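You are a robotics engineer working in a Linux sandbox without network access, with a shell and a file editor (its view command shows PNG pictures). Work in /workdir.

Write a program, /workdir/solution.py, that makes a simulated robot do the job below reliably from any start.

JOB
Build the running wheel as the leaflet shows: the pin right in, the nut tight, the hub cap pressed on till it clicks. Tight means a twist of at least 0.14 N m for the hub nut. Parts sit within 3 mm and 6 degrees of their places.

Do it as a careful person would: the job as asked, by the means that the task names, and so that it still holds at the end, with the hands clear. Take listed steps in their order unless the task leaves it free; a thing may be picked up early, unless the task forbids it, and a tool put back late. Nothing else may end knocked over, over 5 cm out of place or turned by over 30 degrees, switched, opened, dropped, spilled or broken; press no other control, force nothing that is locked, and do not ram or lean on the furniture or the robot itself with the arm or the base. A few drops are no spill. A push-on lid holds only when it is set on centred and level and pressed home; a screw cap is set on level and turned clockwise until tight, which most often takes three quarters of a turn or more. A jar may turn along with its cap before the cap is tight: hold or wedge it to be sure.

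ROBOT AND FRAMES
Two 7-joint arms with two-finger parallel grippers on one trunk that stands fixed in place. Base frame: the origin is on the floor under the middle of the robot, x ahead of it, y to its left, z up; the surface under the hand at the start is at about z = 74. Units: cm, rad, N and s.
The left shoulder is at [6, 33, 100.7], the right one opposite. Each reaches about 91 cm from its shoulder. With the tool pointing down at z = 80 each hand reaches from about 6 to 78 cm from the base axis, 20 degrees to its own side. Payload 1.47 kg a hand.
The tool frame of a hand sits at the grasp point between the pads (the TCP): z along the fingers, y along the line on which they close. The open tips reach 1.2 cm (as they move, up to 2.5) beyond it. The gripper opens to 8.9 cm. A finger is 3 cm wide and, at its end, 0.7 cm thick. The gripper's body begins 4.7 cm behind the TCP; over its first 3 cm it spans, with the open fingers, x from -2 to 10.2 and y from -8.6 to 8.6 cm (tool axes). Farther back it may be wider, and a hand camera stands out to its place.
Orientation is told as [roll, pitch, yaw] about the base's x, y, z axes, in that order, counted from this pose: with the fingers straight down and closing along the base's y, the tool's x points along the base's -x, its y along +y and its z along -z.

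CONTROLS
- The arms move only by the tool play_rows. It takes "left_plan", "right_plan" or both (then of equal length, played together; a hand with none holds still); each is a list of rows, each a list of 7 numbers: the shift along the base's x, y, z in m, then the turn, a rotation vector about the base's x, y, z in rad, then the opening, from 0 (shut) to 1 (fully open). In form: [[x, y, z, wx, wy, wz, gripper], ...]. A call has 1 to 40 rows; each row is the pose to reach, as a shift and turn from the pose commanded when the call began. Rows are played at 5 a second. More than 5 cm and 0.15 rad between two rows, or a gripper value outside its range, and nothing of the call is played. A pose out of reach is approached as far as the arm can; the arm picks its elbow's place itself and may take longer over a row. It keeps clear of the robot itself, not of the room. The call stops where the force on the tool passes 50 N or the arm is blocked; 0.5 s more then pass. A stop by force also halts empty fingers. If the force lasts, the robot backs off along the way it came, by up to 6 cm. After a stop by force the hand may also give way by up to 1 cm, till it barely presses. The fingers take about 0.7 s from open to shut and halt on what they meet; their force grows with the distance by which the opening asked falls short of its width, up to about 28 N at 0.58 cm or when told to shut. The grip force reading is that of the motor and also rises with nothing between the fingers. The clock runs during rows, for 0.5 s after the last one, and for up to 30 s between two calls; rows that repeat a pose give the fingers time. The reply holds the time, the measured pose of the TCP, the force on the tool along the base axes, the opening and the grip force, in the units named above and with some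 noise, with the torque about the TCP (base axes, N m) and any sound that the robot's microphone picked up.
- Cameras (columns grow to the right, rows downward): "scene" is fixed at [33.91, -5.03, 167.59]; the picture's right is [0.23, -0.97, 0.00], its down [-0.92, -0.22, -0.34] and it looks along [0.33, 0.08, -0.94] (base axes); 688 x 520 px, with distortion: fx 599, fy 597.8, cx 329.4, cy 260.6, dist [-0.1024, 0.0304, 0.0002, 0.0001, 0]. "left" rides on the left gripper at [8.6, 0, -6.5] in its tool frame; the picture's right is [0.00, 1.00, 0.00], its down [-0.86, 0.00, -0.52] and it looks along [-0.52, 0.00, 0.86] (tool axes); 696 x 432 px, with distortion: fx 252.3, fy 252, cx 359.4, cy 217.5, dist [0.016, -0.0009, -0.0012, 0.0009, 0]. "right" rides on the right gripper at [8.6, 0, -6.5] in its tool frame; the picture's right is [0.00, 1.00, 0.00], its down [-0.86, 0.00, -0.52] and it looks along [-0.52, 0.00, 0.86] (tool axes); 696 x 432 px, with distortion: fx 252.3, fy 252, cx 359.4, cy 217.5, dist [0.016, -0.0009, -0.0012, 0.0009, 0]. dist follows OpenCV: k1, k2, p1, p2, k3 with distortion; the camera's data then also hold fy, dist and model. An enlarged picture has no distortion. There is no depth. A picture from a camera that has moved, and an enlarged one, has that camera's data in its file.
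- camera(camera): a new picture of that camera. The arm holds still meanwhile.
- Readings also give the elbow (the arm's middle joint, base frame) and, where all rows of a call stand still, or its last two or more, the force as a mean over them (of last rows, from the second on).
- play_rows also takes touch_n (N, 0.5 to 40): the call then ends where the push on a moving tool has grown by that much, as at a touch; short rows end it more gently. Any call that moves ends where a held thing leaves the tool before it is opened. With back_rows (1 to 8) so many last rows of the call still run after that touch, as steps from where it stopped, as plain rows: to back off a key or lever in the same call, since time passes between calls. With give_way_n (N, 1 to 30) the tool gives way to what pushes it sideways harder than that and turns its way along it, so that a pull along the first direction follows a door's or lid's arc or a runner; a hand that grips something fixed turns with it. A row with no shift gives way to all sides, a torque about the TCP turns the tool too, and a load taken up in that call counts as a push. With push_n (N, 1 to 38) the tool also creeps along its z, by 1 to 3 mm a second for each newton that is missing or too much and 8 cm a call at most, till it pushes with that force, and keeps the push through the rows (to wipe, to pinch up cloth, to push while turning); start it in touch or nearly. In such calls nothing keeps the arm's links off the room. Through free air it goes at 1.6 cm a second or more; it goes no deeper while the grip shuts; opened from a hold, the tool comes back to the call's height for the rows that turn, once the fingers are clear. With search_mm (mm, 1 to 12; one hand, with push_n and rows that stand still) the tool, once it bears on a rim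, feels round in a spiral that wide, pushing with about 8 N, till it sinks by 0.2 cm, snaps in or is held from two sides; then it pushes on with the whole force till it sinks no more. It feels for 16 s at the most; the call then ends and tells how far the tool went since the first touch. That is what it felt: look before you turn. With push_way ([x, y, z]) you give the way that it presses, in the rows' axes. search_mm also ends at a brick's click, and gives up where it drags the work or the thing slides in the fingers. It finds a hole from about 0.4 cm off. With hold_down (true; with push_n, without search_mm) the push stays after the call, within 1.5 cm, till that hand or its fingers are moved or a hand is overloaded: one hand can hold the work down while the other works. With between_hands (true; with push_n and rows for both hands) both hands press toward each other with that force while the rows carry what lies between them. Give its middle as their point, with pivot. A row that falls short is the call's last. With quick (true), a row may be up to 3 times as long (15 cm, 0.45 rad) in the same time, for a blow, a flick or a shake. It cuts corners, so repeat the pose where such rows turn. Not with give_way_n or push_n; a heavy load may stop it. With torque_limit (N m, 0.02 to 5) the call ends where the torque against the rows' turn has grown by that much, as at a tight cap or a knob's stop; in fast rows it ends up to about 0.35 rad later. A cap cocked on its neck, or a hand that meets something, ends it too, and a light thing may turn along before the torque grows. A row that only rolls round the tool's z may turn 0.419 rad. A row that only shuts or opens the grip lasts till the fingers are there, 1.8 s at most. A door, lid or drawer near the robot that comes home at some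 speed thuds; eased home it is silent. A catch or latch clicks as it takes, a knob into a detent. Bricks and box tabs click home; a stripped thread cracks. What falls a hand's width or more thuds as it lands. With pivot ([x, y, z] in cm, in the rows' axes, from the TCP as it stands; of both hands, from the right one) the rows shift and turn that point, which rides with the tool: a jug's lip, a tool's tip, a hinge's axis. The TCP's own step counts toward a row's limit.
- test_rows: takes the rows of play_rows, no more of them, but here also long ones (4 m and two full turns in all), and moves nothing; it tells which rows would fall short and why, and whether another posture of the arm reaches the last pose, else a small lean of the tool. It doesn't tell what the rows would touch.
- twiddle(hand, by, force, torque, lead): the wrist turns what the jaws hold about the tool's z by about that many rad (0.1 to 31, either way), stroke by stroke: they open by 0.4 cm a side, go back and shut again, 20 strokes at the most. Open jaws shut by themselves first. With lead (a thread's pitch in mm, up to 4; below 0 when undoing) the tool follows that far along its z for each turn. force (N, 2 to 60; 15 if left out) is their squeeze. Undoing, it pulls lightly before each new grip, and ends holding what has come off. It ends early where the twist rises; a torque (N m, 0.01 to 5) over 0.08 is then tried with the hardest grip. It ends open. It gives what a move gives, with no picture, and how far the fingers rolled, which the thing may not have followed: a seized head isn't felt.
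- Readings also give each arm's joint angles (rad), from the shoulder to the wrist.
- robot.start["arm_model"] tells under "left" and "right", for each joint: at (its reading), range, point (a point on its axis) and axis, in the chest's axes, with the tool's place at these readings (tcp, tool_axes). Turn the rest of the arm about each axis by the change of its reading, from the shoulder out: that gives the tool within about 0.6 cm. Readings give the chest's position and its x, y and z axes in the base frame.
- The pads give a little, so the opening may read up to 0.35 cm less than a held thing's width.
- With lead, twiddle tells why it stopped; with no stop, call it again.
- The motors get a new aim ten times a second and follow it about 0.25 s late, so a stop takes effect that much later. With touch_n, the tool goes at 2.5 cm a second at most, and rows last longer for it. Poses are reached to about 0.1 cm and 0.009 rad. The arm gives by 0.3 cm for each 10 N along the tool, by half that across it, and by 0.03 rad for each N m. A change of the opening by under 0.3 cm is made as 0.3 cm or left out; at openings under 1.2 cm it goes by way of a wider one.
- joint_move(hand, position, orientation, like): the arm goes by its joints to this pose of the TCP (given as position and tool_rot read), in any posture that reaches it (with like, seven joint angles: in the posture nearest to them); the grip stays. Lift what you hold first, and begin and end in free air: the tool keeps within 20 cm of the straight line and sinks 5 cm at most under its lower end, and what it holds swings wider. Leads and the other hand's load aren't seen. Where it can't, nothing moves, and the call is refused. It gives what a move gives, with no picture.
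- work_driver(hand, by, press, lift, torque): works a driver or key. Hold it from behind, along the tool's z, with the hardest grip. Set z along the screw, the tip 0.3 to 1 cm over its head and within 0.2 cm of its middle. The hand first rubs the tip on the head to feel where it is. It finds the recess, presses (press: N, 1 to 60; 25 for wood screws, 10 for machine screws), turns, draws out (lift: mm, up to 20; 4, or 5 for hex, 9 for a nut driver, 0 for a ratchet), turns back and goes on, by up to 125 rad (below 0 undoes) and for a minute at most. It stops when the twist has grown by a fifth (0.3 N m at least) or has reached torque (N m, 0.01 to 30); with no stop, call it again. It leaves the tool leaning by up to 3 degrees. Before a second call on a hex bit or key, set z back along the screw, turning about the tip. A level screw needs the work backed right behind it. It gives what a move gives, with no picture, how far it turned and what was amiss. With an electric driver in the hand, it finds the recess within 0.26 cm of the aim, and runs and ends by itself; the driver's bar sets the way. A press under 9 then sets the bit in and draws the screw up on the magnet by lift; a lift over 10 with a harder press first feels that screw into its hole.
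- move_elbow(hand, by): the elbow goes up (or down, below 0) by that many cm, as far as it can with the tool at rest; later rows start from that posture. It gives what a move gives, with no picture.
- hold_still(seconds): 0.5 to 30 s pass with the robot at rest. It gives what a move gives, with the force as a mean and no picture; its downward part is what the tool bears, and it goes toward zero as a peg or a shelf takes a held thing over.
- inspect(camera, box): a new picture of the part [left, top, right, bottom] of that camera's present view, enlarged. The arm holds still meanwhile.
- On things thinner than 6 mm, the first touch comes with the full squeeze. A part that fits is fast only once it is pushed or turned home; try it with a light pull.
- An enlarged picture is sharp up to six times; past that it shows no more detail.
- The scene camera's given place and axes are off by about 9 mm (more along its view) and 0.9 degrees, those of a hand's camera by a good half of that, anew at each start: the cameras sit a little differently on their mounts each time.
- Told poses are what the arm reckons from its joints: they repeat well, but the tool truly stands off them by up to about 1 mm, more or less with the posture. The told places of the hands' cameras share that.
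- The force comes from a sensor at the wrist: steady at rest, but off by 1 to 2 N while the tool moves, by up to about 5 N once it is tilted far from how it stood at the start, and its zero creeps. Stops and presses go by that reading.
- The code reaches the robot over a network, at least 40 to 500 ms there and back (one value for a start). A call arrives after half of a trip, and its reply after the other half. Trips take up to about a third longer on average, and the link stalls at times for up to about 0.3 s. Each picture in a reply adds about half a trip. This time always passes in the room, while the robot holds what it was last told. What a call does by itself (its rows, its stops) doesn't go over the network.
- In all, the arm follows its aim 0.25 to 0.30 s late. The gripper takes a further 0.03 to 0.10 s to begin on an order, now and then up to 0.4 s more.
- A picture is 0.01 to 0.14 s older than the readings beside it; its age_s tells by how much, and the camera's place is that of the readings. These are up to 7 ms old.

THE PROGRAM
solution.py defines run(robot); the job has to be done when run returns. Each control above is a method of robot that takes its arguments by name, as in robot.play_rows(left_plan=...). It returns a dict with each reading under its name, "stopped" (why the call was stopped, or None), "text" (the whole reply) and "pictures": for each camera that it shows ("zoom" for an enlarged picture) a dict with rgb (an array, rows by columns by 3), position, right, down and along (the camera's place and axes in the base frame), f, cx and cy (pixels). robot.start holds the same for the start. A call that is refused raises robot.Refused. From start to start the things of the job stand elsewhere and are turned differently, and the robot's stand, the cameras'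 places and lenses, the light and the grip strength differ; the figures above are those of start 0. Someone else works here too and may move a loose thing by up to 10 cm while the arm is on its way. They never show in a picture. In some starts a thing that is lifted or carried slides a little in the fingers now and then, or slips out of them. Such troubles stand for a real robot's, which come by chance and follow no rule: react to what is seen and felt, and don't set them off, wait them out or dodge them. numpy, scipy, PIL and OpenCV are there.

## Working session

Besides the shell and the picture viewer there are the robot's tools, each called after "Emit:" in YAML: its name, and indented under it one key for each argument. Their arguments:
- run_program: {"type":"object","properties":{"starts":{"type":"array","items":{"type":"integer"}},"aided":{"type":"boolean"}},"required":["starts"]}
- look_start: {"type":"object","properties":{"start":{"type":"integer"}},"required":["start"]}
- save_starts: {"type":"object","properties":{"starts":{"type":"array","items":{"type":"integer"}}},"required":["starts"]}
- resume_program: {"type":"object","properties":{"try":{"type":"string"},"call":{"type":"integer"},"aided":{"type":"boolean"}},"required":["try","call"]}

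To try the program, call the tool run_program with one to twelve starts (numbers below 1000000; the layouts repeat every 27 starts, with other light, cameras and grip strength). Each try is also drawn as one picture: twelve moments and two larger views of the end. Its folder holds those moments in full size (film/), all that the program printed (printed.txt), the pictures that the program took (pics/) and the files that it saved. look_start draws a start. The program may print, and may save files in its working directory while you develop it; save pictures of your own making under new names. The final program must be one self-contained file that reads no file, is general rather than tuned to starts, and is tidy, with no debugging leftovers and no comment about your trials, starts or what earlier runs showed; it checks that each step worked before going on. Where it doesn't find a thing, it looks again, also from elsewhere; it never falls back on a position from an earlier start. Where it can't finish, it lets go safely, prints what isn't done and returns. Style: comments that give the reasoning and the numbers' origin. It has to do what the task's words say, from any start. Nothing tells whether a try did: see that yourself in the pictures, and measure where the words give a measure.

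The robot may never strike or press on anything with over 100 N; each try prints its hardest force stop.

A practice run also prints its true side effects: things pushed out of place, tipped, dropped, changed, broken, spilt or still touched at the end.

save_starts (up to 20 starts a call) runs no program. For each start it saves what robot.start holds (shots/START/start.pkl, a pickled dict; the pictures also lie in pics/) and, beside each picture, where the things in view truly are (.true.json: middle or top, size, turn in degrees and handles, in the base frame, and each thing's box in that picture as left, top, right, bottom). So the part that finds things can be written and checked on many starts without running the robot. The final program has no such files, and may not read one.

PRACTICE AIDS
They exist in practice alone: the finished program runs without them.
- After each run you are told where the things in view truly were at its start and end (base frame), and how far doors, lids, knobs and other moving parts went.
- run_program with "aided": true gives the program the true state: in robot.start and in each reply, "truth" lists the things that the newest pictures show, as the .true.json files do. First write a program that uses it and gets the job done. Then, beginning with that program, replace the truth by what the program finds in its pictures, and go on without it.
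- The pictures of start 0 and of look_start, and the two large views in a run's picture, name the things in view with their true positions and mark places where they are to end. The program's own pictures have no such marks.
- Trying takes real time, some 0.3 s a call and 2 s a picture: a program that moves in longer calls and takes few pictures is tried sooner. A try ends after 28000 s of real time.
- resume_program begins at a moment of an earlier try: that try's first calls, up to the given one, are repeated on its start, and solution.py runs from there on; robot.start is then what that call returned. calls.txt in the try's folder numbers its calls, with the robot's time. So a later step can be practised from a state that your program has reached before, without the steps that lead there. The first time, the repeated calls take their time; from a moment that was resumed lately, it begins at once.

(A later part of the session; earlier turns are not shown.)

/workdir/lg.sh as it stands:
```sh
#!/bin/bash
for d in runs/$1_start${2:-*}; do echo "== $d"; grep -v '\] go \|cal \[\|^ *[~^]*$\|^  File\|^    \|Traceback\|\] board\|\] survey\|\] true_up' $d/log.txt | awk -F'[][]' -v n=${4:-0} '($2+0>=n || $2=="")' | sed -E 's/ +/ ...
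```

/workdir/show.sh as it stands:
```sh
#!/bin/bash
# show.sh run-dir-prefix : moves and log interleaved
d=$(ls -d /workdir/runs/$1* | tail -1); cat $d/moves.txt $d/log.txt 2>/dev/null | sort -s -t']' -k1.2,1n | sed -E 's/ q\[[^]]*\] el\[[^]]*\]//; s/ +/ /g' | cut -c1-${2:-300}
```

```bash
cd /workdir; ./show.sh 034_start32 420 | awk -F'[][]' '($2+0>=262 && $2+0<=277) || ($2+0>=368 && $2+0<=373)' | grep -v '   T \| T wash' | grep -v "^chest"
```

```text
[262] 361.1 r p[58.49 9.26 88.35] z[ 1. 0. -0.01] y[ 0. -1. 0.] op 2.16 F[-0.2 -0.5 -0.7] T[ 0.01 -0.08 0.04] Lp[69.38 9.25 90.92] LF[-0.6 0.2 15. ]
[263] 362.0 r p[58.46 9.29 88.39] z[ 1. 0. -0.02] y[ 0. -1. -0.01] op 2.16 F[ 0.1 -0.6 -0.6] T[ 0.01 -0.06 0.06] Lp[69.38 9.25 90.92] LF[-0.6 0.2 15. ]
[264] 363.5 r p[58.91 9.35 88.41] z[ 1. 0. -0.01] y[ 0. -1. -0.01] op 2.16 F[-0.7 -1. 0.6] T[ 0. -0.06 0.03] Lp[69.39 9.25 90.92] LF[-0.5 0.6 15.2]stopped in row 5 (right hand): the force on the tool changed by as much as was asked; the commanded pose now lies on the row's line, as far along as the tool got
[264] advance -5.50 4 short 1.67 [-0.7 -1. 0.6]
[265] 371.5 r p[60.86 9.59 88.42] z[ 1. 0.01 -0.01] y[ 0.01 -1. -0. ] op 2.12 F[-13.8 -4.7 4.7] T[-0.04 -0.17 0. ] Lp[69.69 9.48 90.92] LF[ 6.4 1.2 14. ]
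[265] wring 15 -0.07 1.88 [-13.8 -4.7 4.7] 2.12
[266] 372.4 r p[60.83 9.54 88.39] z[ 1. 0. -0.01] y[ 0. -1. -0.] op 2.12 F[-6.4 -2.2 2.4] T[ 0.04 -0.16 0.03] Lp[69.65 9.43 90.91] LF[ 4.9 0.9 14.4]
[267] 373.6 r p[61.15 9.31 88.41] z[ 1. -0.01 -0.02] y[-0.01 -1. -0.01] op 3.04 F[-1.54 -0.92 0.08] T[ 0.01 -0.07 0.08] Lp[69.55 9.42 90.91] LF[ 0.9 1.9 15.5]
[268] 375.0 r p[58.9 9.32 88.4 ] z[ 1. 0.01 -0.01] y[ 0.01 -1. 0.01] op 3.04 F[-0.2 -0.6 -0.2] T[ 0.01 -0.03 0.05] Lp[69.55 9.41 90.91] LF[ 1. 1.7 15.5]
[269] 376.2 r p[58.87 9.29 88.38] z[ 1. 0.01 -0.01] y[ 0.01 -1. 0.01] op 1.44 F[-0.13 -0.62 -0.4 ] T[ 0.01 -0.05 0.03] Lp[69.55 9.41 90.91] LF[ 1. 1.7 15.5]
[270] 378.1 r p[59.49 9.37 88.41] z[ 1. 0.01 -0.01] y[ 0.01 -1. 0.01] op 1.40 F[-0.8 -0.8 -0.6] T[ 0.01 -0.1 0.04] Lp[69.54 9.4 90.91] LF[ 1.5 1.5 15.5]stopped in row 6 (right hand): the force on the tool changed by as much as was asked; the commanded pose now lies on the row's line, as far along as the tool got
[270] advance -2.30 5 short 4.03 [-0.8 -0.8 -0.6]
[272] 379.4 r p[59.92 9.31 87.44] z[1. 0.02 0.03] y[ 0.04 -0.86 -0.52] op 1.48 F[-2.2 0.9 2.6] T[ 0. -0.15 0.09] Lp[69.5 9.17 90.86] LF[-3.3 0. 1.5]stopped in row 3 (right hand): the force on the tool passed its limit at 50 N (the readings are from after the stop); the commanded pose is now the measured one
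[272] wring 17 0.77 1.21 [-2.2 0.9 2.6] 1.48
[274] 380.6 r p[60.15 9.92 87.32] z[1. 0.04 0.02] y[ 0.04 -0.47 -0.88] op 1.52 F[-5.6 8.6 2.2] T[-0.14 -0.16 0.14] Lp[69.73 8.93 90.86] LF[ 3.6 -5.7 -0.2]right hand out of reach, approached as far as the arm can: row 2 (row 2: joint 5, 7 at its end (1 is at the shoulder); short by 0.0 cm and 0.262 rad)
[274] wring 17 1.21 1.44 [-5.6 8.6 2.2] 1.52
[276] 381.6 r p[60.15 9.92 87.32] z[1. 0.04 0.02] y[ 0.04 -0.47 -0.88] op 1.52 F[-5.8 8.2 1.1] T[-0.13 -0.19 0.14] Lp[69.73 8.94 90.86] LF[ 4.1 -6.2 -0.3]right hand out of reach, approached as far as the arm can: row 1 (row 1: joint 5, 7 at its end (1 is at the shoulder); short by 0.0 cm and 0.401 rad)
[276] wring 17 1.44 1.44 [-5.8 8.2 1.1] 1.52
[276] left 2.66
[277] 384.0 r p[57.9 8.54 88.32] z[ 1. -0.01 0.01] y[-0.01 -1. 0. ] op 1.44 F[-0.1 -0.5 -0.6] T[ 0.01 -0.09 0.04] Lp[69.66 9.13 90.85] LF[-0.5 -2.8 0.6]
[368] 521.7 r p[59.24 9.48 88.78] z[ 1. 0.02 -0.01] y[ 0.02 -1. -0. ] op 1.44 F[-1.5 -1.8 0. ] T[ 0.01 -0.09 0.13] Lp[70.15 9.11 90.89] LF[ 0.1 0.4 15.8]stopped in row 6 (right hand): the force on the tool changed by as much as was asked; the commanded pose now lies on the row's line, as far along as the tool got
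[368] advance -3.50 5 short 3.53 [-1.5 -1.8 0. ]
[370] 523.1 r p[59.69 8.93 87.43] z[1. 0.02 0.03] y[ 0.03 -0.88 -0.48] op 1.48 F[-1.1 0.2 -0.9] T[-0.02 -0.03 0.17] Lp[70.19 9.02 90.87] LF[-3.2 -0.5 1.8]stopped in row 3 (right hand): the force on the tool passed its limit at 73 N (the readings are from after the stop); the commanded pose is now the measured one
[370] wring 17 0.07 0.52 [-1.1 0.2 -0.9] 1.48
[372] 524.1 r p[59.72 8.93 87.45] z[1. 0.02 0.03] y[ 0.03 -0.88 -0.48] op 1.48 F[-1.2 1. -1.3] T[-0.03 -0.06 0.2 ] Lp[70.23 9.03 90.87] LF[-3.1 -0.8 2.3]right hand out of reach, approached as far as the arm can: row 1 (row 1: joint 7 at its end (1 is at the shoulder); short by 0.0 cm and 0.401 rad)
[372] wring 17 0.52 0.55 [-1.2 1. -1.3] 1.48
[372] left 2.35
[373] 525.6 r p[57.74 9.17 88.94] z[ 1. 0.02 -0.01] y[ 0.02 -1. -0. ] op 1.44 F[ 0.4 -1. -0.2] T[ 0.01 -0.02 0.12] Lp[70.24 9.05 90.85] LF[-3.9 -0.1 2.1]
```

```bash
cd /workdir; for s in 41 42 53 7; do ./lg.sh 034 $s 150 0 | grep '==\|wring\|left \|home\|TROUBLE'; done
```

```text
== runs/034_start41
[215] home 0.07 seen [-0.37 -0.01 0.07] 0.85
[293] TROUBLE the fingers did not close on the spacer
[354] home 0.07 seen [-0.15 0.05 0.04] 0.90
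[387] wring 15 0.06 1.90 [-13.9 -2.4 2.2] 2.13
[394] wring 17 0.83 2.85 [-13.4 -0.2 -0.7] 1.48
[396] wring 17 2.85 3.92 [-15.4 -0.4 -0.6] 1.48
[398] wring 17 3.92 4.97 [-16.8 -0.6 -0.4] 1.43
[400] wring 17 4.97 5.13 [-15.9 -1.4 1.5] 1.40
[402] wring 17 5.13 5.17 [-15.3 -0.5 1.6] 1.43
[402] left -1.07
[406] home 3.27 seen [0.68 0.01 0. ] 0.67
[496] wring 17 2.89 3.18 [-2.2 1.3 0.9] 1.43
[498] wring 17 3.18 3.22 [-3.2 1.7 0.4] 1.40
[498] left -0.32
[502] home 0.01 seen [-0.3 -0.02 0. ] 0.38
[536] wring 15 0.41 2.24 [-13.1 -2.2 1. ] 2.13
[543] wring 17 1.02 1.51 [-0.9 1.1 -0.2] 1.43
[545] wring 17 1.51 1.56 [ 0.1 2.3 -0.2] 1.48
[545] left 1.04
[549] home 1.58 seen [-0.99 -0.02 -0.01] 0.57
[585] TROUBLE the washer did not go on the axle
[606] home 1.36 seen [-0.59 -0.02 0.01] 0.69
== runs/034_start42
[112] TROUBLE the fingers did not close on the pin
[222] home 0.01 seen [ 0.03 -0.02 0.02] 0.61
[317] home 0.03 seen [-0.1 -0.01 0.05] 0.91
[352] wring 15 0.26 2.24 [-13.1 -4.2 4.7] 2.13
[359] wring 17 1.18 1.53 [-0.7 1.5 4. ] 1.49
[361] wring 17 1.53 1.58 [0.1 3.2 2.3] 1.51
[361] left 2.52
[365] home 2.92 seen [ 0.74 0.01 -0. ] 0.71
[414] TROUBLE the left hand did not get hold of the upright
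[432] TROUBLE the left hand did not get hold of the upright
[452] TROUBLE the left hand did not get hold of the upright
[471] TROUBLE the left hand did not get hold of the upright
[490] TROUBLE the left hand did not get hold of the upright
<run_path>.Trouble: the left hand did not get hold of the upright
== runs/034_start53
[181] home -0.04 seen [-0.07 -0.01 0.05] 0.86
[246] home -0.07 seen [ 0.03 -0.01 0.05] 0.88
[279] wring 15 0.06 1.96 [-13.3 -3. 2.6] 2.11
[286] wring 17 0.54 0.90 [-1.3 0.5 2.2] 1.99
[288] wring 17 0.90 1.00 [-7. 8.3 0.5] 1.49
[288] left 3.10
[292] home 3.56 seen [0.79 0. 0.01] 0.72
[376] TROUBLE the drum did not go on the axle
[386] TROUBLE the drum did not go on the axle
[396] TROUBLE the drum did not go on the axle
[406] TROUBLE the drum did not go on the axle
[416] TROUBLE the drum did not go on the axle
== runs/034_start7
[165] home -0.01 seen [0.01 0.01 0.04] 0.76
[229] home 0.05 seen [-0.04 0. 0.03] 0.84
[261] wring 15 0.13 2.03 [-13.5 -3.7 4.5] 2.13
[268] wring 17 1.00 4.97 [-13.1 -2.9 1.8] 2.07
[270] wring 17 4.97 6.83 [-15.7 -3. 2.3] 2.07
[272] wring 17 6.83 7.05 [-14.9 -2.6 1.9] 2.07
[274] wring 17 7.05 7.38 [-15.4 -2.7 1.8] 2.07
[276] wring 17 7.38 7.64 [-14.7 -2.9 1.1] 2.13
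[276] left -3.54
[280] home 3.10 seen [ 0.1 -0.04 -0.01] 0.59
[302] TROUBLE the drum slipped out of the fingers
[312] TROUBLE the drum is not where it was
[403] wring 17 2.17 3.51 [-16.4 -2.9 1.3] 1.41
[405] wring 17 3.51 3.76 [-16.5 -2. 1.4] 1.41
[407] wring 17 3.76 3.79 [-16.7 -1.9 1.6] 1.41
[407] left -0.89
[411] home 0.73 seen [ 0.19 0.03 -0. ] 0.42
[446] wring 15 0.50 2.47 [-13.3 -4. 3.2] 2.13
[453] wring 17 1.36 3.29 [-15.1 -1.8 0.3] 1.44
[455] wring 17 3.29 3.66 [-16.8 -3.4 2.3] 1.48
[457] wring 17 3.66 3.71 [-15.5 -2.5 0.3] 1.44
[457] left -1.11
[461] home 1.24 seen [0.58 0.01 0. ] 0.54
[500] home -0.57 seen [ 0.26 0. -0.02] 0.91
```

```bash
cd /workdir; for s in 32:270 32:272 32:274 32:368 32:370 41:392 41:394 41:494 41:496 41:541 41:543 42:357 42:359 53:284 53:286 7:266 7:268 7:401 7:403 7:451 7:453; do grep "^\[${s#*:}\]" runs/034_start${s%:*}/moves.txt | sed -E 's/ +/ /g; s/ F\[.*T\[[^]]*\]//; s/Lp.*LF\[[^]]*\]//' | cut -c1-230 | sed "s/^/${s%:*} /"; done; python3 -c "
import pickle;S=pickle.load(open('shots/32/start.pkl','rb'));print(S['arm_model']['right']['range'])"
```

```text
32 [270] 378.1 r p[59.49 9.37 88.41] z[ 1. 0.01 -0.01] y[ 0.01 -1. 0.01] op 1.40 q[ 0.9 0.7 0.03 1.85 -2.14 1.24 2.64] el[20.12, -14.78, 119.62] stopped in row 6 (right hand): the force on the tool changed by as much as was asked; th
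32 [272] 379.4 r p[59.92 9.31 87.44] z[1. 0.02 0.03] y[ 0.04 -0.86 -0.52] op 1.48 q[ 0.31 0.91 0.71 1.89 -2.52 1.59 2.98] el[29.41, -21.9, 115.5] stopped in row 3 (right hand): the force on the tool passed its limit at 50 N (the read
32 [274] 380.6 r p[60.15 9.92 87.32] z[1. 0.04 0.02] y[ 0.04 -0.47 -0.88] op 1.52 q[-0.07 1.39 1.18 1.92 -3.04 1.76 3.08] el[35.51, -30.1, 103.9] right hand out of reach, approached as far as the arm can: row 2 (row 2: joint 5, 7 at 
32 [368] 521.7 r p[59.24 9.48 88.78] z[ 1. 0.02 -0.01] y[ 0.02 -1. -0. ] op 1.44 q[ 0.92 0.69 0.01 1.87 -2.14 1.22 2.66] el[19.71, -14.91, 120.01] stopped in row 6 (right hand): the force on the tool changed by as much as was asked; 
32 [370] 523.1 r p[59.69 8.93 87.43] z[1. 0.02 0.03] y[ 0.03 -0.88 -0.48] op 1.48 q[ 0.58 0.78 0.39 1.89 -2.34 1.44 3.08] el[24.99, -18.19, 118.23] stopped in row 3 (right hand): the force on the tool passed its limit at 73 N (the re
41 [392] 590.7 r p[59.65 8.9 88.4 ] z[1. 0.01 0.02] y[ 0.01 -1. -0.01] op 1.43 q[ 0.9 0.71 0.02 1.87 -2.16 1.27 2.68] el[20.2, -14.79, 119.51] stopped in row 6 (right hand): the force on the tool changed by as much as was asked; the 
41 [394] 597.7 r p[61.67 9.26 88.08] z[1. 0.01 0.02] y[ 0.01 -1. 0. ] op 1.48 q[ 0.36 0.87 0.64 1.84 -2.47 1.5 2.45] el[28.53, -21.29, 116.31] 
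41 [494] 756.9 r p[61.75 9. 88.96] z[ 1. 0.01 -0. ] y[ 0.01 -1. -0. ] op 1.43 q[ 0.94 0.72 -0.07 1.81 -2.14 1.16 2.66] el[20.0, -14.4, 119.32] stopped in row 6 (right hand): the force on the tool changed by as much as was asked; the 
41 [496] 758.2 r p[62.03 8.68 88.3 ] z[1. 0.01 0.02] y[ 0.02 -0.89 -0.45] op 1.43 q[ 0.69 0.75 0.23 1.82 -2.28 1.32 3.08] el[23.6, -17.0, 118.6] stopped in row 3 (right hand): the force on the tool passed its limit at 70 N (the readi
41 [541] 827.5 r p[59.84 8.9 88.81] z[ 1. 0.01 -0.01] y[ 0.01 -1. -0. ] op 1.43 q[ 0.88 0.69 0.04 1.87 -2.15 1.23 2.65] el[20.19, -15.38, 119.97] stopped in row 6 (right hand): the force on the tool changed by as much as was asked; t
41 [543] 828.9 r p[60.31 8.59 87.33] z[1. 0.02 0.01] y[ 0.02 -0.88 -0.48] op 1.43 q[ 0.58 0.77 0.37 1.88 -2.33 1.41 3.08] el[24.9, -18.21, 118.32] stopped in row 3 (right hand): the force on the tool passed its limit at 65 N (the rea
42 [357] 557.8 r p[60.21 9.06 88.73] z[ 1. 0. -0.02] y[ 0. -1. -0.] op 1.43 q[ 0.89 0.7 0.03 1.85 -2.14 1.21 2.64] el[20.31, -15.19, 119.8] hardest press of base, trunk or arm so far: 45 N | stopped in row 6 (right hand): the force o
42 [359] 559.4 r p[60.55 8.92 87.86] z[1. 0.01 0.02] y[ 0.02 -0.86 -0.52] op 1.49 q[ 0.28 0.9 0.73 1.89 -2.52 1.57 2.97] el[29.41, -22.51, 115.81] hardest press of base, trunk or arm so far: 45 N | stopped in row 3 (right hand): the 
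53 [284] 392.9 r p[63.41 9.39 88.54] z[ 1. -0. -0.01] y[-0. -1. 0.] op 1.39 q[ 0.85 0.76 0.02 1.74 -2.17 1.18 2.62] el[21.79, -14.9, 118.2] stopped in row 5 (right hand): the force on the tool changed by as much as was asked; the com
53 [286] 394.2 r p[63.75 9.21 87.55] z[1. 0.01 0.01] y[ 0.01 -0.86 -0.52] op 1.99 q[ 0.31 0.94 0.67 1.78 -2.52 1.48 2.95] el[29.79, -22.0, 114.79] stopped in row 3 (right hand): the force on the tool passed its limit at 50 N (the rea
7 [266] 460.4 r p[61.96 5.33 88.49] z[ 1. 0.01 -0.02] y[ 0.01 -1. 0. ] op 1.44 q[ 0.79 0.66 0.05 1.92 -2.23 1.2 2.68] el[21.31, -17.0, 120.61] stopped in row 6 (right hand): the force on the tool changed by as much as was asked; the
7 [268] 467.5 r p[65.92 5.64 88.27] z[ 1. 0.01 -0.02] y[ 0.01 -1. -0. ] op 2.07 q[ 0.26 0.85 0.62 1.83 -2.5 1.37 2.45] el[29.2, -23.69, 116.82] 
7 [401] 699.2 r p[63.32 4.97 88.4 ] z[ 1. 0.02 -0.01] y[ 0.02 -1. -0.01] op 1.44 q[ 0.82 0.68 -0.02 1.89 -2.26 1.17 2.73] el[21.4, -16.6, 120.2] stopped in row 6 (right hand): the force on the tool changed by as much as was asked; t
7 [403] 706.4 r p[64.64 5.47 88.18] z[ 1. 0.04 -0.01] y[ 0.04 -1. -0. ] op 1.41 q[ 0.22 0.84 0.65 1.89 -2.55 1.41 2.47] el[29.3, -24.41, 117.19] 
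7 [451] 793.8 r p[62.45 5.07 88.59] z[ 1. 0.03 -0.01] y[ 0.03 -1. -0.01] op 1.41 q[ 0.7 0.66 0.13 1.93 -2.31 1.23 2.69] el[22.41, -18.19, 120.61] stopped in row 6 (right hand): the force on the tool changed by as much as was asked; 
7 [453] 800.9 r p[64.37 5.51 88.37] z[ 1. 0.04 -0.01] y[ 0.04 -1. -0. ] op 1.44 q[ 0.21 0.83 0.67 1.9 -2.54 1.4 2.46] el[29.19, -24.61, 117.4] 
[[-3.05433, 3.05433], [-2.02458, 2.05949], [-3.05433, 3.05433], [-0.05236, 3.15905], [-3.05433, 3.05433], [-1.65806, 3.10669], [-3.05433, 3.05433]]
```

```bash
cd /workdir; ./show.sh 034_start41 330 | awk -F'[][]' '($2+0>=385 && $2+0<=408)' | grep -v "^chest" | sed -E 's/ z\[[^]]*\] y\[[^]]*\]//; s/ T\[[^]]*\]//; s/stopped in.*/STOP/' | cut -c1-170; ./show.sh 034_start7 330 | awk -F'[][]' '($2+0>=398 && $2+0<=412)||($2+0>=444 && $2+0<=463)||($2+0>=530 && $2+0<=556)|| $2+0>=586' | grep -v "^chest" | sed -E 's/ z\[[^]]*\] y\[[^]]*\]//; s/stopped in.*/STOP/' | cut -c1-200
```

```text
[385] 574.3 r p[58.54 8.93 88.33] op 2.16 F[-0.7 0.5 -0.8] Lp[69.11 9.16 90.64] LF[ 0.6 0.5 15.1]
[386] 576.1 r p[59.08 8.96 88.38] op 2.16 F[-0.4 0.9 -1.4] Lp[69.12 9.16 90.64] LF[-0.1 0.1 15.3]STOP
[386] advance -5.50 4 short 1.54 [-0.4 0.9 -1.4]
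[387] 584.1 r p[60.92 9.2 88.39] op 2.13 F[-13.9 -2.4 2.2] Lp[69.44 9.36 90.66] LF[ 8.2 0.2 14. ]
[387] wring 15 0.06 1.90 [-13.9 -2.4 2.2] 2.13
[388] 585.0 r p[60.88 9.14 88.36] op 2.13 F[-5.8 0.9 -0.2] Lp[69.38 9.3 90.64] LF[ 6.1 0.1 14.4]
[389] 586.2 r p[61.21 8.96 88.37] op 3.05 F[-1.61 0.43 -0.7 ] Lp[69.25 9.3 90.62] LF[ 2.4 1.1 15.1]
[390] 587.6 r p[59.05 8.83 88.37] op 3.05 F[-0.3 0.2 -0.6] Lp[69.24 9.3 90.62] LF[ 2.3 1. 15.1]
[391] 588.8 r p[59.04 8.82 88.4 ] op 1.43 F[-0.31 0.16 -0.62] Lp[69.24 9.29 90.62] LF[ 2.2 1. 15.2]
[392] 590.7 r p[59.65 8.9 88.4 ] op 1.43 F[-2.2 0.9 0.3] Lp[69.23 9.29 90.62] LF[ 2.3 0.9 15.6]STOP
[392] advance -2.30 5 short 3.97 [-2.2 0.9 0.3]
[393] T washer [67.4, 9.3, 88.4] -89.0 90 ; bearing [62.4, 9.3, 88.5] -89.0 91
[394] 597.7 r p[61.67 9.26 88.08] op 1.48 F[-13.4 -0.2 -0.7] Lp[69.56 9.37 90.48] LF[11.5 -0.1 14.8]
[394] wring 17 0.83 2.85 [-13.4 -0.2 -0.7] 1.48
[395] T washer [67.9, 9.4, 88.7] -91.0 85 ; bearing [64.3, 9.4, 89.0] -90.0 91
[396] 604.8 r p[62.74 9.3 88.11] op 1.48 F[-15.4 -0.4 -0.6] Lp[69.64 9.4 90.37] LF[13.1 0.3 14.1]
[396] wring 17 2.85 3.92 [-15.4 -0.4 -0.6] 1.48
[397] T washer [68.0, 9.5, 88.7] -91.0 85 ; bearing [65.4, 9.4, 89.0] -88.0 89
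[398] 611.8 r p[63.79 9.32 88.07] op 1.43 F[-16.8 -0.6 -0.4] Lp[69.71 9.45 90.25] LF[14.5 0.6 14.1]
[398] wring 17 3.92 4.97 [-16.8 -0.6 -0.4] 1.43
[399] T washer [68.2, 9.5, 88.8] -90.0 84 ; bearing [66.5, 9.5, 88.9] -85.0 87
[400] 618.8 r p[63.95 9.26 88.25] op 1.40 F[-15.9 -1.4 1.5] Lp[69.73 9.5 90.1 ] LF[13.6 0.9 14.4]
[400] wring 17 4.97 5.13 [-15.9 -1.4 1.5] 1.40
[401] T washer [68.4, 9.6, 88.8] -89.0 84 ; bearing [66.7, 9.5, 88.9] -85.0 88
[402] 625.3 r p[63.99 9.36 88.3 ] op 1.43 F[-15.3 -0.5 1.6] Lp[69.7 9.47 90.01] LF[12.8 0.7 14.1]
[402] wring 17 5.13 5.17 [-15.3 -0.5 1.6] 1.43
[402] left -1.07
[403] 627.4 r p[58.21 8.34 88.53] op 1.43 F[-0.6 0.5 -0.7] Lp[68.86 9.28 89.69] LF[-4.8 2.4 15.5]
[404] 628.6 r p[58.25 8.43 88.54] op 4.51 F[-0.59 0.66 -0.58] Lp[68.88 9.29 89.69] LF[-4.4 2.5 14.6]
[405] 629.7 r p[58.25 8.43 88.55] op 4.51 F[-0.56 0.64 -0.59] Lp[68.89 9.29 89.68] LF[-4.1 2.4 14.2]
[406] home 3.27 seen [0.68 0.01 0. ] 0.67
[407] 631.3 r p[51.21 8.37 88.39] op 4.51 F[-0.6 0.8 -1.2] Lp[68.91 9.28 89.68] LF[-3.9 2.2 13.6]
[408] T washer [67.5, 9.3, 88.6] -89.0 88 ; spacer [66.7, 9.3, 88.6] 92.0 90 ; bearing [65.7, 9.3, 88.6] -90.0 90
[408] SAVED s6
[408] go right [ 42. -20. 103.] 0 2.00
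[398] 693.9 r p[64.52 5.05 88.82] op 4.31 F[ 0.18 -0.53 0.06] T[0.02 0.05 0.08] Lp[71.98 5.18 90.81] LF[ 0.2 0.3 14.1]
[399] 695.5 r p[62.68 4.96 88.45] op 4.31 F[ 0.9 -0.3 -0.2] T[ 0.02 -0.04 0.05] Lp[71.97 5.17 90.81] LF[ 0.3 0.2 14.1]
[400] 697.2 r p[62.71 4.94 88.36] op 1.44 F[ 0.76 -0.42 -0.01] T[ 0.02 -0.02 0.06] Lp[71.97 5.17 90.8 ] LF[ 0.2 0.3 14.2]
[401] 699.2 r p[63.32 4.97 88.4 ] op 1.44 F[-0.7 -0.7 -0.5] T[ 0.02 -0.03 0.06] Lp[71.98 5.19 90.8 ] LF[ 0.9 0.1 13.7]STOP
[401] advance -3.50 5 short 1.43 [-0.7 -0.7 -0.5]
[402] T bearing [67.4, 5.1, 88.5] -88.0 91 ; drum [64.5, 5.0, 88.3] 84.0 94
[403] 706.4 r p[64.64 5.47 88.18] op 1.41 F[-16.4 -2.9 1.3] T[ 0.03 -0.08 -0.04] Lp[72.44 5.41 90.73] LF[12. 0.1 14.3]
[403] wring 17 2.17 3.51 [-16.4 -2.9 1.3] 1.41
[404] T bearing [68.6, 5.4, 88.6] -88.0 90 ; drum [65.7, 5.3, 88.6] 93.0 90
[405] 713.5 r p[64.89 5.58 88.21] op 1.41 F[-16.5 -2. 1.4] T[ 0.03 -0.14 0. ] Lp[72.47 5.44 90.63] LF[12.3 0.6 15.1]
[405] wring 17 3.51 3.76 [-16.5 -2. 1.4] 1.41
[406] T bearing [68.9, 5.4, 88.6] -88.0 90 ; drum [65.9, 5.3, 88.6] 93.0 90
[407] 720.6 r p[64.92 5.61 88.22] op 1.41 F[-16.7 -1.9 1.6] T[ 0.02 -0.09 0.07] Lp[72.46 5.46 90.51] LF[12.6 0.3 14.1]
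[407] wring 17 3.76 3.79 [-16.7 -1.9 1.6] 1.41
[407] left -0.89
[408] 722.7 r p[60.68 4.3 88.59] op 1.41 F[ 0.6 -0.7 0.3] T[0.01 0.04 0.1 ] Lp[72.01 5.26 90.41] LF[ 0.3 1.8 14.9]
[409] 724.1 r p[60.66 4.34 88.6 ] op 4.48 F[ 0.29 -0.66 0.23] T[0.01 0.02 0.09] Lp[72.01 5.26 90.41] LF[ 0.3 1.9 14.8]
[410] 725.5 r p[60.66 4.34 88.6 ] op 4.48 F[ 0.33 -0.65 0.22] T[0.01 0.05 0.08] Lp[72.01 5.25 90.41] LF[ 0.4 1.6 14.7]
[411] home 0.73 seen [ 0.19 0.03 -0. ] 0.42
[412] 727.9 r p[53.71 4.1 88.65] op 4.48 F[ 0.5 -0.8 0.2] T[0.02 0.02 0.12] Lp[72.01 5.25 90.41] LF[ 0.3 1.6 14.6]
[444] 775.4 r p[60.89 4.93 88.42] op 2.13 F[ 0.1 -0.9 -0.6] T[ 0.02 -0.08 0.13] Lp[71.97 5.19 90.38] LF[-0.2 1. 15. ]
[445] 777.7 r p[61.97 4.98 88.35] op 2.13 F[ 0.4 -0.2 -0.7] T[0.02 0.06 0.07] Lp[72. 5.19 90.38] LF[ 0.4 1.1 14.8]STOP
[445] advance -5.50 4 short 1.10 [ 0.4 -0.2 -0.7]
[446] 786.0 r p[63.93 5.25 88.43] op 2.13 F[-13.3 -4. 3.2] T[-0.02 -0.03 0.1 ] Lp[72.33 5.4 90.38] LF[ 9.9 0.5 13.9]
[446] wring 15 0.50 2.47 [-13.3 -4. 3.2] 2.13
[447] 787.0 r p[63.91 5.21 88.41] op 2.13 F[-6.3 -1.5 0.8] T[ 0.05 -0.05 0.11] Lp[72.29 5.36 90.39] LF[ 7.3 0.9 14.6]
[448] 788.5 r p[64.23 4.98 88.42] op 3.04 F[-0.62 -1. 0.2 ] T[0.01 0.01 0.14] Lp[72.1 5.28 90.37] LF[ 1.5 1.6 16.2]
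[449] 790.2 r p[61.87 5. 88.63] op 3.04 F[ 0.8 -0.8 0.1] T[0.02 0. 0.13] Lp[72.06 5.25 90.37] LF[ 1.2 2.1 15.4]
[450] 791.7 r p[61.85 5. 88.63] op 1.44 F[ 0.81 -0.77 -0.03] T[ 0.02 -0.01 0.12] Lp[72.05 5.24 90.36] LF[ 1. 1.9 15.5]
[451] 793.8 r p[62.45 5.07 88.59] op 1.41 F[-0.1 -1.3 -0.3] T[ 0.02 -0.04 0.12] Lp[72.06 5.25 90.35] LF[ 1.6 1.9 15.4]STOP
[451] advance -3.80 5 short 1.94 [-0.1 -1.3 -0.3]
[452] T bearing [68.4, 5.2, 88.4] -89.0 91 ; bearing [65.4, 5.2, 88.4] -87.0 93 ; drum [65.3, 5.1, 88.1] 80.0 96
[453] 800.9 r p[64.37 5.51 88.37] op 1.44 F[-15.1 -1.8 0.3] T[-0.02 -0.08 -0.06] Lp[72.35 5.43 90.26] LF[11.9 0.3 14.4]
[453] wring 17 1.36 3.29 [-15.1 -1.8 0.3] 1.44
[454] T bearing [68.8, 5.4, 88.5] -88.0 89 ; bearing [67.2, 5.3, 88.5] -82.0 89 ; drum [65.8, 5.3, 88.4] 88.0 92
[455] 807.9 r p[64.74 5.57 88.47] op 1.48 F[-16.8 -3.4 2.3] T[-0.02 -0.15 -0.04] Lp[72.47 5.49 90.23] LF[12.7 0.9 14.5]
[455] wring 17 3.29 3.66 [-16.8 -3.4 2.3] 1.48
[456] T bearing [68.9, 5.4, 88.5] -89.0 92 ; bearing [67.6, 5.4, 88.5] -86.0 90 ; drum [65.9, 5.3, 88.4] 89.0 92
[457] 814.9 r p[64.79 5.57 88.34] op 1.44 F[-15.5 -2.5 0.3] T[ 0. -0.14 -0.02] Lp[72.51 5.53 90.22] LF[13.2 1. 14.4]
[457] wring 17 3.66 3.71 [-15.5 -2.5 0.3] 1.44
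[457] left -1.11
[458] 817.0 r p[60.58 4.44 88.79] op 1.41 F[ 0.8 -0.8 0. ] T[ 0.02 -0.01 0.12] Lp[72.14 5.32 90.16] LF[ 3. 2.1 15.5]
[459] 818.4 r p[60.58 4.44 88.78] op 4.52 F[ 0.52 -1.02 -0.29] T[ 0.02 -0.09 0.17] Lp[72.14 5.32 90.16] LF[ 2.9 2.3 15.5]
[460] 819.8 r p[60.59 4.44 88.79] op 4.52 F[ 0.57 -1.12 -0.41] T[ 0.02 -0.08 0.21] Lp[72.14 5.32 90.15] LF[ 2.5 2.2 15.5]
[461] home 1.24 seen [0.58 0.01 0. ] 0.54
[462] 822.0 r p[53.62 4.23 88.81] op 4.52 F[ 1. -1.2 -0.2] T[ 0.01 -0.04 0.18] Lp[72.13 5.31 90.15] LF[ 2.7 2.2 15.3]
[463] T spacer [69.5, 5.3, 88.4] 95.0 92 ; bearing [68.6, 5.3, 88.4] -90.0 93 ; bearing [67.3, 5.2, 88.4] -87.0 93 ; drum [65.6, 5.2, 88.2] 87.0 93
[463] SAVED s8
[463] go right [ 66.5 -18.78 88.6 ] 1 2.00
[530] 943.4 r p[60.39 4.86 88.56] op 2.89 F[ 0. -1.3 -0.1] T[ 0.01 -0.01 0.19] Lp[71.99 5.16 90.1 ] LF[ 0.3 0.5 15.1]
[531] 944.4 r p[60.31 4.88 88.44] op 2.89 F[ 0.3 -0.3 0. ] T[0.01 0. 0.05] Lp[71.99 5.16 90.1 ] LF[ 0.2 0.3 15.2]
[532] 945.5 r p[60.37 4.79 88.55] op 2.89 F[ 0.1 -1.2 -0.1] T[ 0.01 -0.02 0.18] Lp[71.99 5.16 90.1 ] LF[ 0.3 0.5 15. ]
[532] SAVED s_nut
[533] 947.5 r p[61.11 4.85 88.55] op 2.89 F[ 0.4 -0.5 -0.1] T[ 0.02 -0.02 0.08] Lp[72. 5.16 90.1 ] LF[ 0.3 0.4 15. ]STOP
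[533] advance -5.10 4 short 1.75 [ 0.4 -0.5 -0.1]
[534] T washer [66.6, 5.1, 88.4] -87.0 92 ; nut [63.2, 4.9, 88.7] -60.0 92
[535] 950.5 r p[62.14 5. 88.49] op 2.89 F[-1.1 0.3 -4.7] T[0.01 0.13 0.14] Lp[72.05 5.16 90.09] LF[ 2.8 -0.1 14.4]right hand out of reach, approached as far as the arm can: row 8 (row 8: joint 5, 7 at
[535] turned 1.28 [-1.1 0.3 -4.7]
[536] T washer [66.6, 5.0, 88.4] -87.0 92 ; nut [64.2, 5.0, 88.5] 89.0 90
[537] 953.1 r p[62.05 4.92 88.49] op 2.89 F[ 5.56 3.54 -9.36] T[0.02 0.17 0.23] Lp[71.99 5.13 90.13] LF[ 0.8 -0.5 15. ]
[537] pull [ 5.56 3.54 -9.36]
[538] T washer [66.6, 5.0, 88.4] -87.0 92 ; nut [64.1, 4.9, 88.5] 89.0 90
[539] 954.7 r p[62.03 4.98 88.52] op 2.89 F[-1.2 -0.3 -8.1] T[0.01 0.18 0.19] Lp[72.02 5.18 90.12] LF[ 3.1 -0.8 14.8]
[540] 957.0 r p[61.99 4.98 88.55] op 3.88 F[ 0.46 -0.86 -0.85] T[0.01 0.01 0.19] Lp[71.97 5.16 90.12] LF[ 0. 0.6 15.4]
[541] 959.6 r p[62.06 4.83 88.56] op 3.88 F[-0.1 -0.6 0.1] T[ 0.01 -0.01 0.08] Lp[71.97 5.16 90.12] LF[-0.1 0.6 15.1]
[542] 960.7 r p[61.98 4.85 88.61] op 3.88 F[ 0.9 -0.7 0. ] T[ 0.01 -0.01 0.1 ] Lp[71.97 5.16 90.12] LF[-0.1 0.5 15.1]
[543] 961.8 r p[62.01 4.98 88.55] op 3.88 F[ 0.6 -0.8 -0.4] T[ 0.03 -0.07 0.13] Lp[71.97 5.15 90.12] LF[-0.2 0.6 15.2]
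[544] 998.6 r p[62.16 4.91 88.45] op 4.28 F[ 0.47 -0.52 -0.54] T[ 0.02 -0.12 0.04] Lp[71.94 5.15 90.1 ] LF[-0.4 0.3 15.3]fingers rolled: 7.994 | strokes: 4
[544] twiddle 0.90 4.28 None
[545] T washer [66.5, 5.0, 88.4] -87.0 92 ; nut [64.3, 5.0, 88.4] 91.0 90
[546] 1028.5 r p[62.39 4.95 88.39] op 4.28 F[ 0.61 -0.72 -0.25] T[ 0.02 -0.04 0.15] Lp[71.96 5.13 90.07] LF[-0.3 0.5 15.1]fingers rolled: 7.994 | strokes: 4
[546] twiddle 1.13 4.28 None
[547] T washer [66.5, 5.0, 88.4] -88.0 92 ; nut [64.5, 5.0, 88.3] -89.0 91
[548] 1090.0 r p[62.55 4.89 88.44] op 4.35 F[ 0.13 -0.81 0.12] T[0.02 0.01 0.11] Lp[71.93 5.12 90.04] LF[-0.2 0.3 15.1]fingers rolled: 16.057 | strokes: 6
[548] twiddle 1.28 4.35 None
[549] T washer [66.4, 5.0, 88.4] -88.0 91 ; nut [65.0, 5.0, 88.4] 91.0 91
[550] 1150.5 r p[62.82 4.9 88.37] op 4.31 F[ 0.44 -0.39 -0.21] T[ 0.02 -0.02 0.07] Lp[71.91 5.11 90.03] LF[-0.4 0. 14.8]fingers rolled: 15.708 | strokes: 6
[550] twiddle 1.56 4.31 None
[551] T washer [66.4, 5.0, 88.4] -88.0 91 ; nut [65.3, 5.0, 88.4] -89.0 91
[552] 1196.7 r p[62.85 4.92 88.44] op 4.24 F[ 0.33 -0.59 -0.18] T[ 0.02 -0.05 0.13] Lp[71.91 5.13 90.02] LF[-0.5 0.2 14.7]fingers rolled: 8.57 | strokes: 5 | stopped: the twist at the wrist rose to th
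[552] twiddle 1.59 4.24 the twist at the wrist rose to the torque asked for
[553] T washer [66.4, 5.0, 88.4] -88.0 91 ; nut [65.5, 5.0, 88.4] 91.0 91
[554] 1198.2 r p[62.81 4.92 88.46] op 4.52 F[ 0.24 -0.72 -0.02] T[ 0.02 -0.02 0.11] Lp[71.92 5.13 90.02] LF[-0.4 0.2 14.8]
[555] 1200.0 r p[53.33 4.54 88.52] op 4.52 F[ 0.7 -0.2 0.1] T[ 0.02 -0.01 0.02] Lp[71.92 5.13 90.02] LF[-0.5 0.2 14.6]
[555] SAVED s10
[555] go right [ 46.56 -31.15 88.4 ] 1 2.00
[556] 1202.3 r p[49.36 4.56 96.56] op 4.52 F[ 0.2 -0.8 0. ] T[ 0.02 -0.02 0.13] Lp[71.92 5.13 90.02] LF[-0.5 0.2 14.9]
[586] 1253.3 r p[61.62 4.88 88.32] op 1.81 F[ 0.4 -0.4 -0.4] T[ 0.02 -0.07 0.12] Lp[71.9 5.16 90.01] LF[-0.1 0. 15.2]STOP
[586] advance -5.90 4 short 0.43 [ 0.4 -0.4 -0.4]
[587] T nut [65.5, 5.0, 88.4] 91.0 91 ; cap [63.8, 4.9, 88.4] 87.0 90
[588] 1255.9 r p[61.69 5.05 88.29] op 1.81 F[-7.1 -1.95 1.95] T[ 0.02 -0.15 0.04] Lp[71.95 5.22 90.02] LF[ 3.1 -0.2 14.3]
[588] cap 8 0.84 [-7.1 -1.95 1.95]
[589] T nut [65.5, 5.1, 88.4] 91.0 91 ; cap [63.9, 5.1, 88.4] 89.0 90
[590] 1258.5 r p[61.81 5.07 88.31] op 1.81 F[-11.18 -2.87 3.05] T[ 0.03 -0.19 0.01] Lp[72.04 5.26 90. ] LF[ 5.6 -0.2 14.8]
[590] cap 12 0.96 [-11.18 -2.87 3.05]
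[591] T nut [65.6, 5.1, 88.4] 91.0 90 ; cap [64.0, 5.1, 88.4] 90.0 90
[592] 1261.0 r p[61.85 5.13 88.31] op 1.81 F[-15.42 -4.43 5.09] T[ 0.02 -0.22 0.02] Lp[72.1 5.32 89.99] LF[ 7.8 -0.2 14.4]
[592] cap 16 1.00 [-15.42 -4.43 5.09]
[593] T nut [65.7, 5.2, 88.4] 91.0 90 ; cap [64.0, 5.2, 88.4] 94.0 90
[594] 1263.6 r p[61.97 5.16 88.33] op 1.81 F[-19.04 -5.3 6.07] T[ 0.02 -0.21 -0.07] Lp[72.18 5.36 90.01] LF[10.5 -0.3 13.8]
[594] cap 20 1.12 [-19.04 -5.3 6.07]
[595] T nut [65.8, 5.2, 88.5] 91.0 90 ; cap [64.1, 5.2, 88.4] 97.0 90
[596] 1266.1 r p[62.32 5.26 88.27] op 1.81 F[-22.2 -6.47 6.64] T[ 0.03 -0.19 -0.08] Lp[72.28 5.44 90.02] LF[12.7 0. 14.5]
[596] cap 25 1.48 [-22.2 -6.47 6.64]
[597] T nut [65.9, 5.3, 88.5] 91.0 90 ; cap [64.3, 5.3, 88.4] -179.0 91
[597] wall 4560.88
```

```bash
cd /workdir; grep -ih "click\|thud\|sound\|heard" runs/*/moves.txt runs/*/calls.txt 2>/dev/null | sed -E 's/.*LF\[[^]]*\]//; s/.*el\[[^]]*\]//' | cut -c1-200 | sort | uniq -c | sort -rn | head; ls runs/034_start7 | grep -v '^[fv][0-9]'; tail -5 runs/034_start7/calls.txt | cut -c1-200; cat runs/034_start7/printed.txt | head; ./lg.sh 034 27 200 0 | tail -32
```

```text
      1 heard: thud | stopped (right hand): the held thing left the tool; the commanded pose is now the measured one
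      1  heard: thud | stopped (right hand): the held thing left the tool; the commanded pose is now the measured one
      1  heard: thud
calls.txt
film
film.png
log.txt
moves.txt
pics
printed.txt
s0.pkl
s1.pkl
s10.pkl
s2.pkl
s4.pkl
s5.pkl
s6.pkl
s7.pkl
s8.pkl
s9.pkl
s_cap.pkl
s_nut.pkl
solution.py
wall.txt
593 1261.4 s camera
594 1263.6 s play_rows
595 1263.9 s camera
596 1266.1 s play_rows
597 1266.5 s camera
== runs/034_start27
[34] SAVED s0
[41] examine spacer [73.87 11.54 75.52] tilt 0.2 yaw 0.0 share 0.90 err [-0.03 0.14 0.02] (0 yaw -72.0)
[41] grip spacer z [ 0. 0. -1.] y [ 0.26 -0.97 0. ] depth 0.42 gap 1.40
[45] above spacer [73.87 11.5 75.5 ] tilt 0.0 yaw 0.0 share 0.87 err [-0.03 0.1 -0. ] (0 yaw -72.0)
[54] load spacer [ 0.04 -0.01 2.19] moved [ 0.03 -0.01 -0.01] turned [ 0.01 1.62 -0. ] share 0.93 op 1.60 n 1
[65] examine foot [68.01 9.46 75.74] tilt 0.3 yaw 0.1 share 0.78 err [ 0. 0.16 -0.18] (0 yaw -90.0)
[72] examine upright [56.39 -4.26 76.66] tilt 90.1 yaw -0.1 share 0.85 err [ 0. -0.09 0.05] (0 yaw -90.0)
[72] grip upright z [ 0.17 0. -0.98] y [-0. -1. -0.] depth 0.15 gap 1.40
[76] above upright [56.4 -4.25 76.59] tilt 90.0 yaw -0.0 share 0.87 err [-0. -0.06 -0.01] (0 yaw -90.0)
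[85] load upright [-9.27 -0.04 0.86] moved [-0.06 -0.04 0.12] turned [0.23 0.28 0.28] share 0.78 op 3.60 n 8
[89] load upright [-9.23 -0.03 0.57] moved [ 0.04 0. -0.29] turned [-0.06 -0.96 -0.07] share 0.95 op 3.60 n 1
[97] hole upright [68.26 11.3 82.57] [ 0.3 0.1 -0.06] 1.00
[97] hole foot [68.11 12.55 77.65] [ 0.1 -0.11 -0.08] 1.00
[100] socket 0 0 [ 0.08 0.03 -0.04] [-0.7 -0.5 0.7]
[100] slid 0.00
[103] T wheel upright [64.8, 9.3, 83.2] -90.00 90
[103] T wheel foot [63.9, 9.3, 77.1] -90.00 0
[103] SAVED s1
[110] examine pin [ 46.89 -15.03 74.86] tilt 86.0 yaw -91.9 share 0.66 err [-0.1 -0.04 0.05] (5 yaw -93.0)
[111] TROUBLE neither hand can get at the pin
[117] examine pin [ 46.89 -15.05 74.94] tilt 84.8 yaw -91.9 share 0.63 err [-0.11 -0.07 0.06] (5 yaw -93.0)
[118] TROUBLE neither hand can get at the pin
[124] examine pin [ 46.9 -15.08 74.93] tilt 82.2 yaw -92.6 share 0.73 err [-0.06 -0.12 -0.09] (5 yaw -93.0)
[125] TROUBLE neither hand can get at the pin
[131] examine pin [ 46.89 -15.08 74.89] tilt 82.1 yaw -92.6 share 0.73 err [-0.08 -0.11 -0.13] (5 yaw -93.0)
[132] TROUBLE neither hand can get at the pin
[138] examine pin [ 46.9 -15.06 74.9 ] tilt 85.6 yaw -91.9 share 0.63 err [-0.1 -0.07 0.06] (5 yaw -93.0)
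[139] TROUBLE neither hand can get at the pin
<run_path>.Trouble: neither hand can get at the pin
[139] wall 200.04
```

```bash
cd /workdir; ./lg.sh 034 42 170 360 | head -24;  ./lg.sh 034 42 170 98 | head -14; ./lg.sh 034 41 170 216 | head -22
```

```text
== runs/034_start42
[360] T washer [67.8, 9.0, 88.5] -90.0 89 ; bearing [63.3, 9.0, 88.5] -99.0 85
[361] wring 17 1.53 1.58 [0.1 3.2 2.3] 1.51
[361] left 2.52
[365] home 2.92 seen [ 0.74 0.01 -0. ] 0.71
[367] T washer [67.9, 9.0, 88.5] -90.0 89 ; spacer [67.1, 8.9, 88.5] -90.0 91 ; bearing [63.3, 8.9, 88.5] -99.0 85
[367] SAVED s6
[378] examine drum [63.38 28.41 74.81] tilt 0.4 yaw -0.0 share 0.88 err [-0.2 0.01 -0.09] (0 yaw 93.0)
[378] grip drum z [-0. -0. -1.] y [ 0.34 -0.94 0. ] depth 0.45 gap 1.40
[382] above drum [63.47 28.34 74.84] tilt 0.0 yaw -0.3 share 0.92 err [-0.13 -0.06 -0.06] (0 yaw 93.0)
[389] load drum [ 0.04 -0.01 3.16] moved [ 0.02 -0.01 0.1 ] turned [ 0.03 -0.35 -0. ] share 0.84 op 3.27 n 1
[402] examine drum [38.05 12.11 73.99] tilt 0.0 yaw -0.2 share 0.91 err [-0.05 -0.09 -0.01] (0 yaw 74.0)
[402] grip drum z [ 0. -0. -1.] y [ 0.34 -0.94 0. ] depth 0.45 gap 1.40
[407] steady upright [70.06 9.04 76. ] tilt 0.7 yaw -0.7 share 0.57 err [1.54 0.04 0.13] (91 yaw -90.0)
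[414] TROUBLE the left hand did not get hold of the upright
[420] examine drum [38.03 12.11 74. ] tilt 0.1 yaw -0.2 share 0.92 err [-0.07 -0.09 0. ] (0 yaw 74.0)
[420] grip drum z [-0. -0. -1.] y [ 0.34 -0.94 0. ] depth 0.45 gap 1.40
[425] steady upright [70.19 8.88 75.99] tilt 0.6 yaw 0.1 share 0.58 err [ 1.66 -0.1 0.12] (91 yaw -90.0)
[432] TROUBLE the left hand did not get hold of the upright
[438] examine drum [38.06 12.08 74.05] tilt 0.2 yaw -0.2 share 0.86 err [-0.04 -0.12 0.05] (0 yaw 74.0)
[438] grip drum z [-0. -0. -1.] y [ 0.34 -0.94 0. ] depth 0.45 gap 1.40
[443] steady upright [71.34 9.43 76. ] tilt 1.2 yaw -0.2 share 0.58 err [2.89 0.49 0.16] (91 yaw -90.0)
[452] TROUBLE the left hand did not get hold of the upright
[458] examine drum [38.04 12.13 74. ] tilt 0.1 yaw -0.2 share 0.88 err [-0.06 -0.08 -0. ] (0 yaw 74.0)
== runs/034_start42
[100] stand upright [68.15 9.32 75.99] tilt 0.9 yaw 0.2 share 0.84 err [0.07 0. 0.14] (89 yaw -90.0)
[100] [0.03 0.92 0.23]
[100] grip pin z [ 0.37 0.31 -0.87] y [-0.64 0.77 0. ] depth 0 gap 0.70
[105] above pin [46.65 -8.93 74.87] tilt 97.1 yaw -140.7 share 0.81 err [ 0.23 0.12 -0.05] (7 yaw -141.0)
[112] TROUBLE the fingers did not close on the pin
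[118] examine pin [46.74 -8.92 74.86] tilt 78.4 yaw 29.2 share 0.24 err [ 2.99 1.2 -0.36] (64 yaw -149.0)
[128] examine pin [ 38.38 -13.29 74.93] tilt 84.4 yaw -149.2 share 0.89 err [-0.07 -0.11 0.03] (64 yaw -149.0)
[128] grip pin z [ 0. 0. -1.] y [ 0.51 -0.86 0. ] depth 0.50 gap 1.40
[132] above pin [ 38.42 -13.28 74.93] tilt 84.4 yaw -148.3 share 0.82 err [-0.06 -0.06 0.02] (64 yaw -149.0)
[139] load pin [-0.04 0. 2.17] moved [-0.03 0. 0.14] turned [-0.02 3.68 0.27] share 0.83 op 1.59 n 1
[150] examine pin [40.04 -5.17 74.86] tilt 85.8 yaw -178.6 share 0.68 err [-0.07 -0.1 0.03] (46 yaw -179.0)
[150] grip pin z [ 0.37 0.01 -0.93] y [-0.02 1. -0. ] depth 0.10 gap 1.40
[154] above pin [40.38 -5.18 74.86] tilt 85.8 yaw -179.4 share 0.77 err [ 0.27 -0.15 0.03] (46 yaw -179.0)
== runs/034_start41
[217] T washer [67.2, 9.2, 88.5] -90.0 90
[217] SAVED s4
[224] examine spacer [79.45 -6.3 74.64] tilt 0.1 yaw -0.0 share 0.70 err [ 0.05 -0.2 -0.16] (90 yaw 96.0)
[224] grip spacer z [ 0.34 0. -0.94] y [ 0. -1. 0.] depth 0.12 gap 1.40
[228] above spacer [79.41 -6.31 74.6 ] tilt 0.0 yaw -0.0 share 0.78 err [ 0.01 -0.21 -0.2 ] (90 yaw 96.0)
[237] load spacer [-0.78 0.01 2.51] moved [-0.08 0.01 0.07] turned [-0.05 -0.82 0.03] share 0.90 op 1.60 n 1
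[249] examine spacer [43.07 -5.2 74.74] tilt 90.0 yaw 1.1 share 0.89 err [ 0.07 -0.2 -0.06] (90 yaw 92.0)
[249] grip spacer z [ 0.09 0. -1. ] y [-0.02 1. 0. ] depth 0.55 gap 1.40
[253] above spacer [43.15 -5.06 74.79] tilt 90.0 yaw -178.5 share 0.85 err [ 0.15 -0.06 -0.01] (90 yaw 92.0)
[262] load spacer [0.03 0.01 1.95] moved [0. 0.01 0.04] turned [-0.02 1.75 -0.12] share 0.84 op 1.60 n 1
[262] refused it found no way there; nothing moved
[263] refused it found no way there; nothing moved
[275] examine spacer [42.19 -5.83 75.32] tilt 0.1 yaw 0.0 share 0.26 err [ 8.09 -4.73 0.52] (90 yaw 137.0)
[284] examine spacer [34.12 -1.31 74.76] tilt 0.0 yaw -0.0 share 0.69 err [ 0.02 -0.21 -0.04] (90 yaw 137.0)
[284] grip spacer z [ 0. -0. -1.] y [ 0.34 -0.94 0. ] depth 0.50 gap 1.40
[288] above spacer [34.08 -1.35 74.6 ] tilt 0.0 yaw 0.0 share 0.74 err [-0.02 -0.25 -0.2 ] (90 yaw 137.0)
[293] TROUBLE the fingers did not close on the spacer
[299] examine spacer [34.25 -1.34 74.7 ] tilt 88.0 yaw 46.8 share 0.86 err [ 0.15 -0.04 -0.1 ] (90 yaw 136.0)
[299] grip spacer z [-0.12 -0.13 -0.98] y [ 0.73 -0.68 0. ] depth 0.55 gap 1.40
[303] above spacer [34.22 -1.36 74.8 ] tilt 90.0 yaw 47.0 share 0.84 err [ 0.12 -0.06 -0. ] (90 yaw 136.0)
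[312] load spacer [0.77 0.02 1.94] moved [0.01 0.02 0.03] turned [ 0. -1.4 0.03] share 0.92 op 1.60 n 1
```

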